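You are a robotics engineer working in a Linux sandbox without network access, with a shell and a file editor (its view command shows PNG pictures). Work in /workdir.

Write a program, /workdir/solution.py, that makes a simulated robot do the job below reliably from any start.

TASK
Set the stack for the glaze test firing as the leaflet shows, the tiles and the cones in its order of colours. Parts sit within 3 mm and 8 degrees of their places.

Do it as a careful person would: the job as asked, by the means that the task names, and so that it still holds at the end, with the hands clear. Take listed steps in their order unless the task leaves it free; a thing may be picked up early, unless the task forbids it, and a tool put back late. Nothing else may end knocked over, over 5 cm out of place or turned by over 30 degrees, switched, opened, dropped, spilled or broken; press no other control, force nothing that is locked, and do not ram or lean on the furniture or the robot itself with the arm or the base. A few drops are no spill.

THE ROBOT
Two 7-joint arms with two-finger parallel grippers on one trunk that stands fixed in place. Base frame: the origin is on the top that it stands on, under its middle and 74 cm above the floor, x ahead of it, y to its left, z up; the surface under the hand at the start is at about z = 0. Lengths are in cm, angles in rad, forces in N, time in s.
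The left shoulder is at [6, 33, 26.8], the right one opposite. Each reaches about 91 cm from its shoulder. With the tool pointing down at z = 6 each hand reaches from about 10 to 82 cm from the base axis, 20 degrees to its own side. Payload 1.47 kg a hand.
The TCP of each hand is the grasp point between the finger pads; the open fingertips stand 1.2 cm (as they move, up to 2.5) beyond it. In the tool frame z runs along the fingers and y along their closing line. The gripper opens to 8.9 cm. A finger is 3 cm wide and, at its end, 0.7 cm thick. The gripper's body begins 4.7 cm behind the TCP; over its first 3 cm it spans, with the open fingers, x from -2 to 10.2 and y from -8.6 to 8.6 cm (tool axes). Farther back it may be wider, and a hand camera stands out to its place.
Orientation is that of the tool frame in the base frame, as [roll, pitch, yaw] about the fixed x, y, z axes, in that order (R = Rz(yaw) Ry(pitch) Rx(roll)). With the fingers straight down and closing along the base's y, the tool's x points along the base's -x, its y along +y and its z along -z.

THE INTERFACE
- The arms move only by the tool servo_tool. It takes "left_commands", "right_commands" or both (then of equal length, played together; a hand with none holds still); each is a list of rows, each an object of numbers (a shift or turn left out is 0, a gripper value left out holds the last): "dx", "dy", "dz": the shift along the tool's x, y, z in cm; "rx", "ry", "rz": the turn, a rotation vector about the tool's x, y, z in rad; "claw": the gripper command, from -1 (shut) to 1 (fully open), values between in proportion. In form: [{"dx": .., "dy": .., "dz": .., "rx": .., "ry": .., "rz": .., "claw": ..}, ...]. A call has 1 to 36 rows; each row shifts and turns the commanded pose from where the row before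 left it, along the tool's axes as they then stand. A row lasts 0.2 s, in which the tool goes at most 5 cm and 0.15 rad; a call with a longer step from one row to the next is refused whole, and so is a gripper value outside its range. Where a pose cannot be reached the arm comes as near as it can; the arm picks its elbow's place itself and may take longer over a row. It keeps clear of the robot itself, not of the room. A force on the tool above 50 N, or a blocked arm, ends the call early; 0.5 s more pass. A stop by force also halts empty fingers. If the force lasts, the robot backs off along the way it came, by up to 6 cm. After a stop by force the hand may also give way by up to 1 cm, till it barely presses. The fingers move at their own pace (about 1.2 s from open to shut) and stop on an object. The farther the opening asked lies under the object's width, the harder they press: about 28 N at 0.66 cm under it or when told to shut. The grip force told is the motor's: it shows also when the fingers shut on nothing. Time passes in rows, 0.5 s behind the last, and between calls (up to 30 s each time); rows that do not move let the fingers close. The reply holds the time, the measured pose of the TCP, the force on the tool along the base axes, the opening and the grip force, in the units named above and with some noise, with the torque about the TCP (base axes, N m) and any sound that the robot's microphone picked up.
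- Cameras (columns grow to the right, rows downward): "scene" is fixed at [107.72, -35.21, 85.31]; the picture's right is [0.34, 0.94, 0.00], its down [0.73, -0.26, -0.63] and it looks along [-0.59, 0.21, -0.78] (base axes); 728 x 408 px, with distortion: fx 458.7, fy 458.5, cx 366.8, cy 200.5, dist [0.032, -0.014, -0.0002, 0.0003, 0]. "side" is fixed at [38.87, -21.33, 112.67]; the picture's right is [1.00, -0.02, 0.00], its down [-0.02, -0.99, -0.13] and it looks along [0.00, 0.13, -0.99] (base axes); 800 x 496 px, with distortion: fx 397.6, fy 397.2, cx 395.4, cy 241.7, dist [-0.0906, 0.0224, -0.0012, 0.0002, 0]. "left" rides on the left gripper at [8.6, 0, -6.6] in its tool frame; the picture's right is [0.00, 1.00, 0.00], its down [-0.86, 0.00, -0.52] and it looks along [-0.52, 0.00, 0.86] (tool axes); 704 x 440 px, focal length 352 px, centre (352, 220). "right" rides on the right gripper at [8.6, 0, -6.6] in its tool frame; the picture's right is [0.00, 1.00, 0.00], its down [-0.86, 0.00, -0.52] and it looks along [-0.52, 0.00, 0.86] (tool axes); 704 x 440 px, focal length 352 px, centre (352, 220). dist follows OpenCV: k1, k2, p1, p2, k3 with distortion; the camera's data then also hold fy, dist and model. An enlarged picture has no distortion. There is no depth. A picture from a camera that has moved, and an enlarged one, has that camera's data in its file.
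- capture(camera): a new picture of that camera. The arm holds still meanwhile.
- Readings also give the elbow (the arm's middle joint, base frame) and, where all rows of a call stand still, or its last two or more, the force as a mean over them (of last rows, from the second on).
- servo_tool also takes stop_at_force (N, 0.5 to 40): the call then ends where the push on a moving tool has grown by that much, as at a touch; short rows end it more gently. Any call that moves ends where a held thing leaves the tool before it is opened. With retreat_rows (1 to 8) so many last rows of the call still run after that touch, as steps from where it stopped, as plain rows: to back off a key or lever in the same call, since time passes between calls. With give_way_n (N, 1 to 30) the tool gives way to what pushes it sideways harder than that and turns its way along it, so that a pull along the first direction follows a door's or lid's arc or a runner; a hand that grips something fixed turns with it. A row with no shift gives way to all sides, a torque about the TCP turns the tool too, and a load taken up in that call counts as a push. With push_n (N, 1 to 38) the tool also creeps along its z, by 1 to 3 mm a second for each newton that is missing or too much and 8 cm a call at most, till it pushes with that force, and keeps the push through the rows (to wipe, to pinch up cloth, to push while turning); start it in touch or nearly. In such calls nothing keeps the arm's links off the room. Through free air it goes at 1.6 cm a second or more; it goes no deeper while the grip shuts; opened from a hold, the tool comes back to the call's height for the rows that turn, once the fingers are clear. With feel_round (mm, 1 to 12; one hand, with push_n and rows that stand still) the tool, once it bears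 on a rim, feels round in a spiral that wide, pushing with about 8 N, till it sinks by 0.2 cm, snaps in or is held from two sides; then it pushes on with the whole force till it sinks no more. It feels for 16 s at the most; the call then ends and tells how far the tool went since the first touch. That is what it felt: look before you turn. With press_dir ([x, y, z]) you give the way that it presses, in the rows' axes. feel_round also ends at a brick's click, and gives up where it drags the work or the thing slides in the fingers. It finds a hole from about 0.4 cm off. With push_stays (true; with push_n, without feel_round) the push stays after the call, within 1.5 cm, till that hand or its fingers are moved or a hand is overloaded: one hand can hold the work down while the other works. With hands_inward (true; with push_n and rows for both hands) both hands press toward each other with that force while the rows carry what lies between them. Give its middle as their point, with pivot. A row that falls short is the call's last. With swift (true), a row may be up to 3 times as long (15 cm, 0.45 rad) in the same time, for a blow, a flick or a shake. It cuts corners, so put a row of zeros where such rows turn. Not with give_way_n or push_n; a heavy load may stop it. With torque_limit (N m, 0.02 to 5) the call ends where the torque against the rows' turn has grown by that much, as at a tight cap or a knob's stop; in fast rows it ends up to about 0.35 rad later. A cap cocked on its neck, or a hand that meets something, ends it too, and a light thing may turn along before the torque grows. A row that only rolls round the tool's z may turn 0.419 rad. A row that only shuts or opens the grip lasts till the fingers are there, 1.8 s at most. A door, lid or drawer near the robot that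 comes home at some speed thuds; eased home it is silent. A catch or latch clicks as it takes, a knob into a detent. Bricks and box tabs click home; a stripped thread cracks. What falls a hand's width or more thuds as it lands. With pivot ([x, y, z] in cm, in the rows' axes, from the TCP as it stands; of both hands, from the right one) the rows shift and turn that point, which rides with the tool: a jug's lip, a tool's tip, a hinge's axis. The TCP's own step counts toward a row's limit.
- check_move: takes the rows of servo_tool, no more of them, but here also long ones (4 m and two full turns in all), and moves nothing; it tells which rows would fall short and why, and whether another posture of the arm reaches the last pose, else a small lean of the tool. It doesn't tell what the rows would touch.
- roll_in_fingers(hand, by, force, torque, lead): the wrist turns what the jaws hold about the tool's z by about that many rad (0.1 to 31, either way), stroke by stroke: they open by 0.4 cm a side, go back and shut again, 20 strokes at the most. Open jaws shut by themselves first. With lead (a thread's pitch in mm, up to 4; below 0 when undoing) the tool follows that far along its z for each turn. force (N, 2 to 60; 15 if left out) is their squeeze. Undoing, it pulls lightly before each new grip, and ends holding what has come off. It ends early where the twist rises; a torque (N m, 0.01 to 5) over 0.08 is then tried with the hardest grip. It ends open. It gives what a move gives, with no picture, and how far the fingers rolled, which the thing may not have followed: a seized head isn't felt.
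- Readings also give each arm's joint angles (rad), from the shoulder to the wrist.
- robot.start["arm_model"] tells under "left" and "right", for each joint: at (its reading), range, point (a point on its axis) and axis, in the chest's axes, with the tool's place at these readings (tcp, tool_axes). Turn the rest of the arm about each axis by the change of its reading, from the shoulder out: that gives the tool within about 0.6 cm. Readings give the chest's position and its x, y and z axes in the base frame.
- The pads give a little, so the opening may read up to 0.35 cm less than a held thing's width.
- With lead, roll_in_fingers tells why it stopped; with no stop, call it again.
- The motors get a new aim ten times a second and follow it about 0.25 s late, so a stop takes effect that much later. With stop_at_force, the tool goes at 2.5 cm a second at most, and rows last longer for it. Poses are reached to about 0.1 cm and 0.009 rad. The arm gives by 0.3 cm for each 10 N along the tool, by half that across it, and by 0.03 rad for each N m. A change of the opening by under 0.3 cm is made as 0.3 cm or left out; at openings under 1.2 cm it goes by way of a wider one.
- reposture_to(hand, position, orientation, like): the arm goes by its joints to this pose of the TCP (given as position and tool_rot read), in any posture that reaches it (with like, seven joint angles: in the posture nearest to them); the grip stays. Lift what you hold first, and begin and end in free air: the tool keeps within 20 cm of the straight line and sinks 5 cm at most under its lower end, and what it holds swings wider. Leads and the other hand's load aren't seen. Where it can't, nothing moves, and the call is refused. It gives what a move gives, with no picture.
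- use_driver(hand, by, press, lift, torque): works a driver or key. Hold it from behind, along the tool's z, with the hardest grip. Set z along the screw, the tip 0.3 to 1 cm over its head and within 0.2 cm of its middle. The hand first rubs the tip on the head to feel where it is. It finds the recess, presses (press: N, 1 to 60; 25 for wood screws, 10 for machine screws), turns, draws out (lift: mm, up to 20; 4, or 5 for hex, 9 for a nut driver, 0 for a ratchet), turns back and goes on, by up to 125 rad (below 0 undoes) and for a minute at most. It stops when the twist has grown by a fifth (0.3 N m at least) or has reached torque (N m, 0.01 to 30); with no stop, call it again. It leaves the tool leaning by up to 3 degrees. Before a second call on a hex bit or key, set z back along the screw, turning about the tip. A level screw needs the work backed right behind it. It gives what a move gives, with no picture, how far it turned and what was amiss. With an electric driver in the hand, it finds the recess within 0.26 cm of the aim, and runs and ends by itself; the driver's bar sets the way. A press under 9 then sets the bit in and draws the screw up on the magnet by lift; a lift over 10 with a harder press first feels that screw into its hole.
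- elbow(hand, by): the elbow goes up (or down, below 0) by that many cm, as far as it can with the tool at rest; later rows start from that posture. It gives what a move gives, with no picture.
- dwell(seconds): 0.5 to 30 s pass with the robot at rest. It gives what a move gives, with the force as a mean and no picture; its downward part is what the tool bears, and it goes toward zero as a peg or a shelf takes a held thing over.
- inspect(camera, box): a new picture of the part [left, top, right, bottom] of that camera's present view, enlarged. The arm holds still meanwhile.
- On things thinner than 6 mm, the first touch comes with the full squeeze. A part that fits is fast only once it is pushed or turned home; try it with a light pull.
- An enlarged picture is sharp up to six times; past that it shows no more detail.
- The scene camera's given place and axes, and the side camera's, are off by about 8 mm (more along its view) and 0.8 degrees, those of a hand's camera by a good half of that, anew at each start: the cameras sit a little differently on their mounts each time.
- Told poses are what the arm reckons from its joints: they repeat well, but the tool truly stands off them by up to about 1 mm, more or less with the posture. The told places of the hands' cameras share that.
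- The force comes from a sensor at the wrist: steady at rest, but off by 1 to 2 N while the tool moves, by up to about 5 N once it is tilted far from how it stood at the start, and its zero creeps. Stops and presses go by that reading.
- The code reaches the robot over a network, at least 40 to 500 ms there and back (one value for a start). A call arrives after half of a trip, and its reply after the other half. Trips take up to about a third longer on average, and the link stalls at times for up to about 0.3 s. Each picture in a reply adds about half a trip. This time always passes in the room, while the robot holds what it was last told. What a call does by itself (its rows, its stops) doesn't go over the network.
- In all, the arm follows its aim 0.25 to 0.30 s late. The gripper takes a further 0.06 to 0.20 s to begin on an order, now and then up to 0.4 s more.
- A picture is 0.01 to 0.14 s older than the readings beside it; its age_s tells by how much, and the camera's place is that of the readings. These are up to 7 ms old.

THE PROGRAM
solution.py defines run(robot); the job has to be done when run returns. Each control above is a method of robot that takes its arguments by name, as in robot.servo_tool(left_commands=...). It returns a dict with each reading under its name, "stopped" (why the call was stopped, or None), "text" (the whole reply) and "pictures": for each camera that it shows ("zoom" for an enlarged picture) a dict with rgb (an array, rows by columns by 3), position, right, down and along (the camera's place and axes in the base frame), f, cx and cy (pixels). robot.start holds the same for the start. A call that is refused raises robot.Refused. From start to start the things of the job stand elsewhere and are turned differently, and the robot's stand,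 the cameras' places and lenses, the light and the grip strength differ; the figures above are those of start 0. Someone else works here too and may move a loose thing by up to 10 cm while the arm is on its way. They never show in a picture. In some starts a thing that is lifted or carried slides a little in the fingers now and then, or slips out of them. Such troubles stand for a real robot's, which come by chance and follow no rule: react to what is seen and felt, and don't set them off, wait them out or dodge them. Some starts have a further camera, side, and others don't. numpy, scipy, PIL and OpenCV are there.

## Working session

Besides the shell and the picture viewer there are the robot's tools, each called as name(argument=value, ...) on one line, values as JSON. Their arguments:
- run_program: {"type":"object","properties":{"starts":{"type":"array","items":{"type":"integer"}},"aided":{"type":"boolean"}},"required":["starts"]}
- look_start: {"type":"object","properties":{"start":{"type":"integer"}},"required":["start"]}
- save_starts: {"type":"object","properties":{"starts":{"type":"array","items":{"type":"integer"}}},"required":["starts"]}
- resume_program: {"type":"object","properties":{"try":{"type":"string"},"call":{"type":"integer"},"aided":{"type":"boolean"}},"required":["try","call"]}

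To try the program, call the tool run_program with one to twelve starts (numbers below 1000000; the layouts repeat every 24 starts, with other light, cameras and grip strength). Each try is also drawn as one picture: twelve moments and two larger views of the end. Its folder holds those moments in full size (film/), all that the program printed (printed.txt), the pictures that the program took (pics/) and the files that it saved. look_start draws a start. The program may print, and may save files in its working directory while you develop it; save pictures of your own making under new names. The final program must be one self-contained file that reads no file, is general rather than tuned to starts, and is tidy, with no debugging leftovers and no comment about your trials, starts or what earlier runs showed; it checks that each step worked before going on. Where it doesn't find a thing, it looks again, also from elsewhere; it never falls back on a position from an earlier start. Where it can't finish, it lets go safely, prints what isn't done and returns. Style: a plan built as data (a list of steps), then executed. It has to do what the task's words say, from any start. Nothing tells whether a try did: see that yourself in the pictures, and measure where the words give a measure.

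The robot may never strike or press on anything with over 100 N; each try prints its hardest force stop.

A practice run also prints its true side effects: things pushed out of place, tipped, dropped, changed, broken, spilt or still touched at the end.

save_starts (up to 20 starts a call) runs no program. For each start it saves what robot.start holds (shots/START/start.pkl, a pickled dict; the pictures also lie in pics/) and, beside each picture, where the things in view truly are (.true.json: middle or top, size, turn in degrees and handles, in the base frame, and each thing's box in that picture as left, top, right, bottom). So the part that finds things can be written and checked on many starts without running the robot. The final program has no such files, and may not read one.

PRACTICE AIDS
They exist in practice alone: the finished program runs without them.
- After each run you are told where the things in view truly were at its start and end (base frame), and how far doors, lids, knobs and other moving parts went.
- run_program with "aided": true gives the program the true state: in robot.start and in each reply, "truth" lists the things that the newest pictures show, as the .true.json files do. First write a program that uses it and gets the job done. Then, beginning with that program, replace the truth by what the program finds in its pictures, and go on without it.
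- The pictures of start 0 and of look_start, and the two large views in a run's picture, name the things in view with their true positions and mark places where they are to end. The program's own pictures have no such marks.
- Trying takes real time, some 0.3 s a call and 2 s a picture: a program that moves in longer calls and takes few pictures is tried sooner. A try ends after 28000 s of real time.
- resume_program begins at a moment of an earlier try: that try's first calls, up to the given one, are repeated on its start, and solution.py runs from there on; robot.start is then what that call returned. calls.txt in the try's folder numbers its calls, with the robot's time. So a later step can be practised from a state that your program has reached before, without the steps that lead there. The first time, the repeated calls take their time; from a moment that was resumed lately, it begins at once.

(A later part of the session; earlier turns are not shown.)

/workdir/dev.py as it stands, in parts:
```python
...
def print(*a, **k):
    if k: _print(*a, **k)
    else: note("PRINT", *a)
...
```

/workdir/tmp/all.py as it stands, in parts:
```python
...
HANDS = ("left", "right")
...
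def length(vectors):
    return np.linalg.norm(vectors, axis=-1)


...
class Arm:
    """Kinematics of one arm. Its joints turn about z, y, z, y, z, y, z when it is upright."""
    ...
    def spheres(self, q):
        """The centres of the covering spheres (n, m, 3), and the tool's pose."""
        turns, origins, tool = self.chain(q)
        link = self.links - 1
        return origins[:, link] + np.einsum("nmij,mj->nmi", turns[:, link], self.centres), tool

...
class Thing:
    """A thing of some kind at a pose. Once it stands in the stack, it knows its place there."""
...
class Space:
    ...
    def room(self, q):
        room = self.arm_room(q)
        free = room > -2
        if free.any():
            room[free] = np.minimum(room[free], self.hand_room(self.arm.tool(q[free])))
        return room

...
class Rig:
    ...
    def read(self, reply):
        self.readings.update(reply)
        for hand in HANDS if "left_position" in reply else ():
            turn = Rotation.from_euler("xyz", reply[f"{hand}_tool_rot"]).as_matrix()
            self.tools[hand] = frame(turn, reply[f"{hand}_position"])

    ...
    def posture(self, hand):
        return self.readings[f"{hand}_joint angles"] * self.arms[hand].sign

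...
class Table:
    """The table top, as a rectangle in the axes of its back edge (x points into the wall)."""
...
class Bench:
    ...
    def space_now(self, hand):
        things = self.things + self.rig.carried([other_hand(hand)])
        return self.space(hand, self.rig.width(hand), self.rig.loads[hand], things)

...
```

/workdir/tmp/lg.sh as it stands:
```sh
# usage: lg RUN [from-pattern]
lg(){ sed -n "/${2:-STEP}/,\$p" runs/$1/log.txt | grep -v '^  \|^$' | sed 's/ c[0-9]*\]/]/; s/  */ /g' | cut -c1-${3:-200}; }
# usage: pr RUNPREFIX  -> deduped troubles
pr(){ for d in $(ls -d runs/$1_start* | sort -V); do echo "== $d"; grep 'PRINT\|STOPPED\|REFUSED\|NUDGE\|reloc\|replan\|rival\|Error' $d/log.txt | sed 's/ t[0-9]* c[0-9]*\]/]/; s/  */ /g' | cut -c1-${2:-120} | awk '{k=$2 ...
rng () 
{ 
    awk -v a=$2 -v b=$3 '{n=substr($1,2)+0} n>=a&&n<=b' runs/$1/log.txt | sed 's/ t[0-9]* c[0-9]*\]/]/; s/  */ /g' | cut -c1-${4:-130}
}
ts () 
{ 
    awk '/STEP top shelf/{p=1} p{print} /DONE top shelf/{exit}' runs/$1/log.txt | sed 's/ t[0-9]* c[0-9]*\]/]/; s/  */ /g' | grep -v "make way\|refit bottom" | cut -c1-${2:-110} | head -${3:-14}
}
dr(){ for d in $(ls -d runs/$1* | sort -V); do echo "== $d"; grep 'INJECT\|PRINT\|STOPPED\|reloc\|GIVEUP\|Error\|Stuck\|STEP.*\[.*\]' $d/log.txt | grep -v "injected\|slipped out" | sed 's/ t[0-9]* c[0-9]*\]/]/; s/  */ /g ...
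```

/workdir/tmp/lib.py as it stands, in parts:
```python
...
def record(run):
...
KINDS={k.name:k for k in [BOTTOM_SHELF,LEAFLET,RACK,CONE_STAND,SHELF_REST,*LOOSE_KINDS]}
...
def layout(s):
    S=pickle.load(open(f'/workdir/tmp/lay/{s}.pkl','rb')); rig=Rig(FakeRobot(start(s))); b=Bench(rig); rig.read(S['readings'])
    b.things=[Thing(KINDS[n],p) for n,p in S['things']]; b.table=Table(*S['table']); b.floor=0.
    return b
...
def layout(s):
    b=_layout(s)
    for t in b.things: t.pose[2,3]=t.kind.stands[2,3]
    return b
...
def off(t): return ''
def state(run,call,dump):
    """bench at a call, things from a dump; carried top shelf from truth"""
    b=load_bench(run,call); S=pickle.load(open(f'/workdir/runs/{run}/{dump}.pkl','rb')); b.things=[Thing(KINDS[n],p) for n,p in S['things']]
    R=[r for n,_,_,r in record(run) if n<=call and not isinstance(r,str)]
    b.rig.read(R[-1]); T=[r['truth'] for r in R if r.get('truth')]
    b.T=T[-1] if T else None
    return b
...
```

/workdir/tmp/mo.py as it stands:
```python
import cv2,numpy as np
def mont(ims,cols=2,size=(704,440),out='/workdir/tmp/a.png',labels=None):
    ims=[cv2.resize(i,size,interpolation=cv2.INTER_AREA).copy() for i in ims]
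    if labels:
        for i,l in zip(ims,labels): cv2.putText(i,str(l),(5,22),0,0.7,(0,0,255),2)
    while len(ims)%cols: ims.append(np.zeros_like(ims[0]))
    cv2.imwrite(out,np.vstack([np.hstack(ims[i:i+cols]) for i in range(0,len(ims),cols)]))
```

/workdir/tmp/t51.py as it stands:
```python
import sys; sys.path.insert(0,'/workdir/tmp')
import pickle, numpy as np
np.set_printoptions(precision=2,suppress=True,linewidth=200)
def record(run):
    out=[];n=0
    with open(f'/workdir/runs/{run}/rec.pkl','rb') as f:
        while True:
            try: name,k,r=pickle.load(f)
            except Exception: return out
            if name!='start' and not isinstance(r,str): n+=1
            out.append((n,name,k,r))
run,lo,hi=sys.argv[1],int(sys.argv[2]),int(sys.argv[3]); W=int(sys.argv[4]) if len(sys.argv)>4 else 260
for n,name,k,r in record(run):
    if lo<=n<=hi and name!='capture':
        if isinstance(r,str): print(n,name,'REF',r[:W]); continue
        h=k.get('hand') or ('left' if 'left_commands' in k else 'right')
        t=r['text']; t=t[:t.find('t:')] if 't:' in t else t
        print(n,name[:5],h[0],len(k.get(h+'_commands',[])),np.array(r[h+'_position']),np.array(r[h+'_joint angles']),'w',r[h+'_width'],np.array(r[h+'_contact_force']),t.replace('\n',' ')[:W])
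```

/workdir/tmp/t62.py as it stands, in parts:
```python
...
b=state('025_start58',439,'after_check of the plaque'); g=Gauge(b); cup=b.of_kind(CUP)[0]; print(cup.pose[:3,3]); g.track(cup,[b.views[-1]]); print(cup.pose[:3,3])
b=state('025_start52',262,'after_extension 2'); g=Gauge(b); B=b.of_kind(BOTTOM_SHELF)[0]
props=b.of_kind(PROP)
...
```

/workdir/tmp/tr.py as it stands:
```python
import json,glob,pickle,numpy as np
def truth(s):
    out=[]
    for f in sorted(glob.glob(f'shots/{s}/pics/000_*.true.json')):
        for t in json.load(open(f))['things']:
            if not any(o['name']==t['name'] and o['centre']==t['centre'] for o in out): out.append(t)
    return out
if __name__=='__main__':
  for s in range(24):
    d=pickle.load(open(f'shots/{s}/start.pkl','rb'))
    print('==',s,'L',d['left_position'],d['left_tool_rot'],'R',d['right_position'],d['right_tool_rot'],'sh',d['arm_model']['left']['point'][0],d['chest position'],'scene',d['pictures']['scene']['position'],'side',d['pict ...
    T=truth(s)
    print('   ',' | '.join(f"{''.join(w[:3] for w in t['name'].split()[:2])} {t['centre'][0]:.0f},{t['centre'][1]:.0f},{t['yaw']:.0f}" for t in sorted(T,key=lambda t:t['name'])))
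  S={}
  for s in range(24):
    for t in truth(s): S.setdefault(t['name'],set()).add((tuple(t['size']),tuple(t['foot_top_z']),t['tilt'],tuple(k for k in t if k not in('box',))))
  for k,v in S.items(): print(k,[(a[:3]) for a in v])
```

```bash
cd /workdir; . tmp/lg.sh; pr 027 130 9; cd tmp; python fin.py 027
```

```text
== runs/027_start61
[276] NUDGE prop 2 0.21 right 1
[472] PRINT The stack is set as the leaflet shows it.
== runs/027_start62
[259] NUDGE prop 2 0.16 left 1
[354] REFUSED reposture_to it found no way there; nothing moved
[451] PRINT The stack is set as the leaflet shows it.
== runs/027_start69
[454] NUDGE cup 0.16 right 1
[477] PRINT The stack is set as the leaflet shows it.
== runs/027_start74
[28] REFUSED reposture_to it found no way there; nothing moved
[28] PRINT Choosing another viewpoint: no clear way for the right arm.
[166] NUDGE prop 2 0.19 left 2
[268] NUDGE prop 1 0.19 right 1
[282] NUDGE prop 3 0.3 left 1
[297] NUDGE prop 3 0.25 left 1
[330] PRINT top shelf: no clear way for the left arm.
[506] NUDGE cup 0.23 right 1
[529] PRINT The stack is set as the leaflet shows it.
== runs/027_start75
[424] PRINT The stack is set as the leaflet shows it.
== runs/027_start79
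[165] rival 0.77 135 [7.42 2.26] ERR[ 0.02 -0.02 -0.08] 0.0
[165] replan 7.882728355473835 0.0 0.6468569999999971
[418] PRINT The stack is set as the leaflet shows it.
== runs/027_start80
[264] PRINT top shelf: no clear way for the right arm.
[294] rival 0.88 151 [-1.76 6.81] ERR[-0.2 -0.02 0. ] -0.5
[294] replan 7.1450846365758585 0.03990772387970402 0.5137351397310668
[363] replan 0.28249255158319236 0.23865880019942348 0.5105120436899604
[428] NUDGE plaque 0.34 right 4
[472] NUDGE plaque 0.21 right 4
[512] NUDGE cup 0.3 right 1
[526] NUDGE cup 0.21 right 1
[548] PRINT The stack is set as the leaflet shows it.
== runs/027_start86
[266] REFUSED reposture_to it found no way there; nothing moved
[326] NUDGE plaque 0.18 right 4
[421] rival 0.93 126 [-2.29 7.74] 
[421] replan 8.090814511825128 0.0 0.7230220580015319
[452] PRINT The stack is set as the leaflet shows it.
== runs/027_start89
[42] rival 0.78 180 [-6.55 -2.06] ERR[-0.04 0.07 0. ] 0.3
[42] replan 6.899024613095955 0.028051034120367413 0.6000045220359347
[259] NUDGE prop 3 0.16 right 2
[272] NUDGE prop 3 0.18 right 2
[444] PRINT The stack is set as the leaflet shows it.
== runs/027_start90
[259] NUDGE prop 2 0.18 left 1
[293] PRINT top shelf: no clear way for the left arm.
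[462] NUDGE cup 0.17 left 1
[483] PRINT The stack is set as the leaflet shows it.
== runs/027_start91
[37] REFUSED reposture_to it found no way there; nothing moved
[45] PRINT setter: the right hand falls short.
[191] NUDGE prop 3 0.19 left 1
[287] PRINT top shelf: no clear way for the right arm.
[452] PRINT The stack is set as the leaflet shows it.
== runs/027_start95
[125] rival 0.65 128 [ 6.71 -5.9 ] ERR[ 0.02 -0.1 -0.08] 0.0
[125] replan 8.974993352491037 0.0 0.6972391616577696
[145] NUDGE prop 1 0.16 left 1
[160] PRINT prop 2: no clear way for the right arm.
[202] NUDGE prop 3 0.17 right 2
[259] REFUSED reposture_to it found no way there; nothing moved
[264] PRINT extension 3: the extension is not where it was.
[266] STOPPED reposture_to stopped (left hand): the arm was blocked; the commanded pose is now the measured one
[266] PRINT Choosing another viewpoint: the left arm was stopped: stopped (left hand): the arm was blocked; the commanded pose is 
start61 set 0.14 tile 0.14 prop 0.22 ext 0.28 top 0.10 plq 0.14 plq/t 0.15 cone 0.20
start62 set 0.06 tile 0.21 prop 0.13 ext 0.24 top 0.00 plq 0.07 plq/t 0.06 cone 0.07
start69 set 0.00 tile 0.10 prop 0.10 ext 0.20 top 0.10 plq 0.00 plq/t 0.10 cone 0.11
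start74 set 0.02 tile 0.15 prop 0.11 ext 0.11 top 0.10 plq 0.10 plq/t 0.07 cone 0.17
start75 set 0.16 tile 0.17 prop 0.09 ext 0.06 top 0.10 plq 0.12 plq/t 0.02 cone 0.19
start79 set 0.10 tile 0.11 prop 0.15 ext 0.17 top 0.10 plq 0.14 plq/t 0.05 cone 0.17
start80 set 0.06 tile 0.16 prop 0.12 ext 0.12 top 0.10 plq 0.02 plq/t 0.11 cone 0.10
start86 set 0.11 tile 0.12 prop 0.21 ext 0.23 top 0.10 plq 0.16 plq/t 0.11 cone 0.21/2
start89 set 0.10 tile 0.19 prop 0.20 ext 0.20 top 0.10 plq 0.09 plq/t 0.10 cone 0.22
start90 set 0.10 tile 0.16 prop 0.22 ext 0.31 top 0.14 plq 0.19 plq/t 0.05 cone 0.28
start91 set 0.00 tile 0.10 prop 0.14 ext 0.14 top 0.14 plq 0.10 plq/t 0.10 cone 0.12
start95 set 0.08 tile 0.14 prop 0.21 ext 0.21 top 0.10 plq 0.10 plq/t 0.09 cone 0.13
```

```bash
cd /workdir; for d in runs/027_*; do echo -n "$(basename $d): "; awk '/STEP top shelf/{p=1} p&&/handover/{printf "H "} p&&/round [0-9]/{match($0,/\(.top., [0-9.]+/); printf "%s ", substr($0,RSTART+8,RLENGTH-8)} p&&/hover 0/{printf "%s%s%s%s ", $6,$7,$8,$9} /DONE top shelf/{print $NF; exit} END{if(!p)print ""}' $d/log.txt; done; tail -qn1 runs/027_*/log.txt | cut -c1-100 | awk '{$1=$2=$3="";print}' | sort | uniq -c
```

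```text
027_start61: 0.91 [0.270.22] 0.95 [0.06]
027_start62: H 0.9 0.98 [-0.030.11] 0.94 [0.04]
027_start69: H 0.94 H 0.9 0.88 [-0.030.19] 0.94 [0.09]
027_start74: H 0.84 H 0.85 0.92 [0.020.06] 0.95 [0.05]
027_start75: H 0.89 0.93 [-0.08-0.07] 0.95 [0.11]
027_start79: H 0.85 0.93 [0.05-0.01] 0.96 [0.04]
027_start80: 0.96 [0.29-0.49] 0.96 [0.1]
027_start86: H 0.98 0.96 [-0.03-0.06] 0.97 [0.12]
027_start89: 0.97 [-0.010.28] 0.93 [0.05]
027_start90: H 0.79 H 0.9 0.89 [0.070.04] 0.93 [0.07]
027_start91: H H H 0.99 0.94 [-0.0.13] 0.91 [0.11]
027_start95: H 0.0 0.0 H 0.0 0.89 H 0.96 0.95 [0.060.11] 0.95 [0.12]
     12    PRINT The stack is set as the leaflet shows it.
```

```bash
cd /workdir; . tmp/lg.sh; rng 027_start95 250 290 170; cd tmp; python - <<'E'
from lib import *
for n,name,k,r in record('027_start95'):
    if 257<=n<=268 and name=='reposture_to':
        h=k['hand']
        print(n,h,'like',np.round(k['like'],2),np.round(k['position'],1),'->',r if isinstance(r,str) else (np.round(r[h+'_joint angles'],2),np.round(r[h+'_position'],1),r[h+'_elbow'],r[h+'_contact_force'],r['stopped']))
E
```

```text
[250] in hand [0.87, 0.88, 0.86, 0.14, 0.11, 0.13, 0.12] [0.02 0. 0.01] [0. 0.002 0. ] ERR[ 0.03 0.06 -0.03] 0.0
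[250] memorise [-0.04 0. 0.01] [-0. -0. 0.] ERR[ 0.02 0.02 -0.03] 0.0
[250] refit bottom shelf 0.96 227 [-0.01 0.02] ERR[0.1 0.05 0. ] 0.5
[250] refit prop 0.79 126 [0.04 0.03] ERR[ 0.02 0.04 -0.07] 0.0
[250] hover 0 [-0.41 -1.69]
[252] in hand [0.92, 0.89, 0.87, 0.18, 0.17, 0.09, 0.12] [0. 0. 0.] [ 0. -0. -0.] ERR[ 0.03 -0. -0.03] 0.0
[252] refit bottom shelf 0.95 422 [ 0. -0.] ERR[0.11 0.04 0. ] 0.5
[252] refit prop 0.75 215 [0. 0.01] ERR[ 0.02 0.04 -0.07] 0.0
[252] hover 1 [-0.01 0.04]
[253] down (0, 0) -0.01 True [0.0, 0.2, 0.6]
[257] refit bottom shelf 0.96 222 [0. 0.02] ERR[0.11 0.07 0. ] 0.5
[257] refit extension 0.89 86 [0.03 0.04] ERR[0.04 0.04 0. ] 0.0
[257] DONE extension 2 [0.0]
[257] STEP extension right 3 direct
[259] REFUSED reposture_to it found no way there; nothing moved
[260] REFUSED reposture_to it found no way there; nothing moved
[261] REFUSED reposture_to it found no way there; nothing moved
[264] track extension 0.0 0.0 0 [-2. -2.] ERR[-1.96 -1.97 0. ] 0.0
[264] extension []
[264] PRINT extension 3: the extension is not where it was.
[265] cover 0 1.0
[266] STOPPED reposture_to stopped (left hand): the arm was blocked; the commanded pose is now the measured one
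[266] PRINT Choosing another viewpoint: the left arm was stopped: stopped (left hand): the arm was blocked; the commanded pose is now the measured one.
[267] STOPPED reposture_to stopped (right hand): the arm was blocked (hand on the other arm); the commanded pose is now the measured one
[267] PRINT Choosing another viewpoint: the left arm was stopped: stopped (right hand): the arm was blocked (hand on the other arm); the commanded pose is now the measure
[269] cover 1 0.549
[272] cover 2 0.3
[274] cover 3 0.17
[276] extension [(30.0, 19.0, 1.27), (29.0, 18.0, 0.84)]
[276] extension [(30.0, 19.0, 0.76), (31.0, 17.0, 0.65)]
[276] sought [(29.9, 18.6, 1.5, 1.0, 0.58), (29.8, 18.6, 1.4, 1.0, 0.67)]
[276] relocated extension [ 0. -0.1 0. ] 1.0 ERR[ 0.05 -0.08 0. ] 0.0
[276] STEP extension right 3 direct
[277] make way left [12.] [22.]
[282] track extension 0.77 0.86 100 [0.06 0.02] ERR[ 0.11 -0.05 0. ] 0.0
[284] track extension 0.76 0.84 100 [-0.04 0.03] ERR[ 0.07 -0.02 0. ] 0.0
[285] PRINT extension 3: the right hand was stopped: stopped in row 3 (right hand): the force on the tool changed by as much as was asked; the commanded pose now lies on 
[286] STEP extension right 3 direct
[289] track extension 0.8 0.87 100 [-0.03 0. ] ERR[ 0.04 -0.02 0. ] 0.0
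259 right like [-0.1   0.48  1.33  1.52 -0.41  1.44  1.07] [37.5 11.4 32.7] -> (array([-0.08,  0.44,  1.28,  1.52, -0.37,  1.42,  1.04]), array([37.5, 11.4, 32.8]), [20.31, -29.09, 52.59], [0.7, 0.1, 0.4], None)
259 right like [ 0.37  0.51  0.99  1.56 -0.43  1.32  0.89] [29.7 18.7 24.6] -> it found no way there; nothing moved
260 right like [-0.03  0.54  1.15  1.23 -0.45  1.67  1.13] [46.6  4.8 35.8] -> (array([ 0.  ,  0.52,  1.09,  1.23, -0.41,  1.66,  1.11]), array([46.7,  4.8, 35.8]), [22.61, -28.31, 51.1], [0.7, 0.2, 0.7], None)
260 right like [ 0.4   0.63  0.9   1.74 -0.56  1.05  0.97] [29.8 18.7 12.6] -> it found no way there; nothing moved
261 right like [ 0.02  0.77  0.84  1.05 -0.29  2.15  0.37] [46.9 -9.6 26.7] -> (array([ 0.04,  0.76,  0.79,  1.05, -0.27,  2.15,  0.34]), array([47. , -9.6, 26.7]), [28.61, -28.3, 45.49], [0.7, 0.0, 0.7], None)
261 right like [ 0.4   0.63  0.9   1.74 -0.56  1.05  0.97] [29.8 18.7 12.6] -> it found no way there; nothing moved
266 left like [ 0.9  -1.07  0.39  2.8   0.04  1.19  0.2 ] [17.4 11.1 24.2] -> (array([ 0.4 ,  0.2 ,  0.79,  2.02, -0.01,  0.79,  2.36]), array([ 26.1, -17.5,  19.6]), [13.29, 25.91, 54.8], [-1.3, 0.1, -0.5], 'stopped (left hand): the arm was blocked; the commanded pose is now the measured one')
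267 left like [ 1.15 -1.15  0.11  2.79 -0.22  1.31 -1.38] [18.8 14.1 26.9] -> (array([ 0.41,  0.22,  0.78,  2.  , -0.  ,  0.78,  2.39]), array([ 25.9, -18.2,  19.8]), [13.61, 25.7, 54.61], [-0.1, 0.1, 0.3], 'stopped (right hand): the arm was blocked (hand on the other arm); the commanded pose is now the measured one')
268 left like [ 0.91 -1.02  0.54  2.7  -0.06  1.33  1.78] [15.8 11.6 26.4] -> (array([ 0.89, -1.04,  0.55,  2.7 , -0.04,  1.33,  1.76]), array([15.8, 11.6, 26.4]), [-10.58, 49.11, 45.6], [0.2, 0.2, 0.2], None)
```

```bash
cd /workdir/tmp; python t51.py 027_start95 256 268 | cut -c1-250; cat > t74.py <<'E'
from lib import *
run='027_start95'
for call in (258,259,260,261,262,263,265,266,267):
    b=state(run,call,'after_extension 2')
    sp={h:b.space_now(h) for h in HANDS}
    A={h:b.rig.arms[h].spheres(b.rig.posture(h)[None])[0][0] for h in HANDS}; r=b.rig.arms['left'].radii; l=b.rig.arms['left'].links
    D=length(A['left'][:,None]-A['right'])-r[:,None]-r; i,j=np.unravel_index(D.argmin(),D.shape)
    print(call,'gap',D.min().round(1),'links L',l[i],'R',l[j],A['left'][i].round(),A['right'][j].round(),[sp[h].room(b.rig.posture(h)[None]).round(1) for h in HANDS],b.rig.posture('left').round(2),flush=True)
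E
sed -i 's/^def state(run,call,dump):/def state0(run,call,dump):/' lib.py; cat >> lib.py <<'E'
def state(run,call,dump,views=True):
    if views: return state0(run,call,dump)
    b=layout(int(run.split('start')[1])%24); S=pickle.load(open(f'/workdir/runs/{run}/{dump}.pkl','rb')); b.things=[Thing(KINDS[n],p) for n,p in S['things']]; b.table=Table(*S['table'])
    R=[r for n,_,_,r in record(run) if n<=call and not isinstance(r,str)]
    b.rig.arms={h:Arm(R[0],h) for h in HANDS}
    for r in R: b.rig.read(r)
    return b
E
sed -i "s/'after_extension 2')/'after_extension 2',False)/" t74.py; python t74.py
```

```text
256 servo l 11 [ 27.47 -18.07  19.23] [0.4  0.24 0.77 1.99 0.01 0.77 2.43] w 4.37 [-0.3  0.2 -0.2] 
258 servo r 1 [ 38.55 -54.49  32.71] [-2.37  0.73  2.06  1.97 -0.36  1.54  1.65] w 4.37 [0.7 0.2 0.7] 
259 repos r 0 [37.5  11.43 32.79] [-0.08  0.44  1.28  1.52 -0.37  1.42  1.04] w 4.37 [0.7 0.1 0.4] 
259 reposture_to REF it found no way there; nothing moved
260 repos r 0 [46.67  4.79 35.84] [ 0.    0.52  1.09  1.23 -0.41  1.66  1.11] w 4.37 [0.7 0.2 0.7] 
260 reposture_to REF it found no way there; nothing moved
261 repos r 0 [46.97 -9.64 26.68] [ 0.04  0.76  0.79  1.05 -0.27  2.15  0.34] w 4.37 [0.7 0.  0.7] 
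261 reposture_to REF it found no way there; nothing moved
262 servo r 11 [ 51.49 -15.17  37.3 ] [-0.08  0.17  0.73  1.48 -0.47  1.69  0.67] w 4.37 [0.5 0.2 0. ] 
263 servo r 22 [36.67 15.63 18.16] [ 0.04  1.3   1.75  1.66 -1.39  1.71  1.32] w 4.49 [ 9.  -4.6 37.4] 
265 servo r 12 [36.67 15.64 18.15] [ 0.04  1.29  1.74  1.66 -1.39  1.71  1.32] w 4.52 [ 7.9 -4.5 37.4] 
266 repos l 0 [ 26.08 -17.46  19.64] [ 0.4   0.2   0.79  2.02 -0.01  0.79  2.36] w 4.37 [-1.3  0.1 -0.5] 
267 repos l 0 [ 25.92 -18.2   19.85] [ 0.41  0.21  0.79  2.   -0.    0.78  2.39] w 4.37 [-0.1  0.1  0.3] 
268 repos l 0 [15.75 11.58 26.42] [ 0.89 -1.04  0.55  2.7  -0.04  1.33  1.76] w 4.37 [0.2 0.2 0.2] 
258 gap 16.1 links L 7 R 2 [ 28. -16.  26.] [ 11. -38.  27.] [array([2.6]), array([2.6])] [-0.4   0.25 -0.77  1.99 -0.01  0.77 -2.43]
259 gap 2.3 links L 5 R 7 [27.  4. 46.] [38. 10. 45.] [array([-0.4]), array([-0.4])] [-0.4   0.25 -0.77  1.99 -0.01  0.77 -2.43]
260 gap 6.3 links L 6 R 4 [ 29. -11.  45.] [ 34. -17.  59.] [array([2.6]), array([2.6])] [-0.4   0.25 -0.77  1.99 -0.01  0.77 -2.43]
261 gap 5.1 links L 6 R 3 [ 29. -13.  40.] [ 28. -27.  47.] [array([2.4]), array([2.4])] [-0.4   0.25 -0.77  1.99 -0.01  0.77 -2.43]
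262 gap 8.8 links L 6 R 4 [ 29. -11.  45.] [ 33. -18.  62.] [array([2.6]), array([2.6])] [-0.4   0.25 -0.77  1.99 -0.01  0.77 -2.43]
263 gap -2.6 links L 5 R 4 [31. -3. 41.] [38. -5. 41.] [array([-5.3]), array([-5.3])] [-0.4   0.24 -0.78  2.   -0.    0.77 -2.43]
265 gap -2.6 links L 5 R 4 [31. -3. 41.] [37. -5. 41.] [array([-5.3]), array([-5.3])] [-0.4   0.24 -0.78  2.   -0.01  0.77 -2.43]
266 gap -1.9 links L 5 R 4 [30. -3. 41.] [37. -5. 41.] [array([-4.6]), array([-4.6])] [-0.4   0.2  -0.79  2.02  0.01  0.79 -2.36]
267 gap -2.0 links L 5 R 4 [30. -3. 41.] [37. -6. 41.] [array([-4.7]), array([-4.7])] [-0.41  0.22 -0.78  2.    0.    0.78 -2.39]
```

```bash
cd /workdir && wc -l src/*.py
```

```text
    34 src/00_head.py
   116 src/10_geometry.py
   172 src/20_arm.py
   151 src/30_parts.py
   159 src/40_view.py
   271 src/45_fit.py
   208 src/50_space.py
   175 src/55_grips.py
   117 src/60_rig.py
    58 src/65_table.py
   362 src/70_bench.py
   217 src/75_planner.py
   395 src/80_handler.py
   254 src/99_run.py
  2689 total
```

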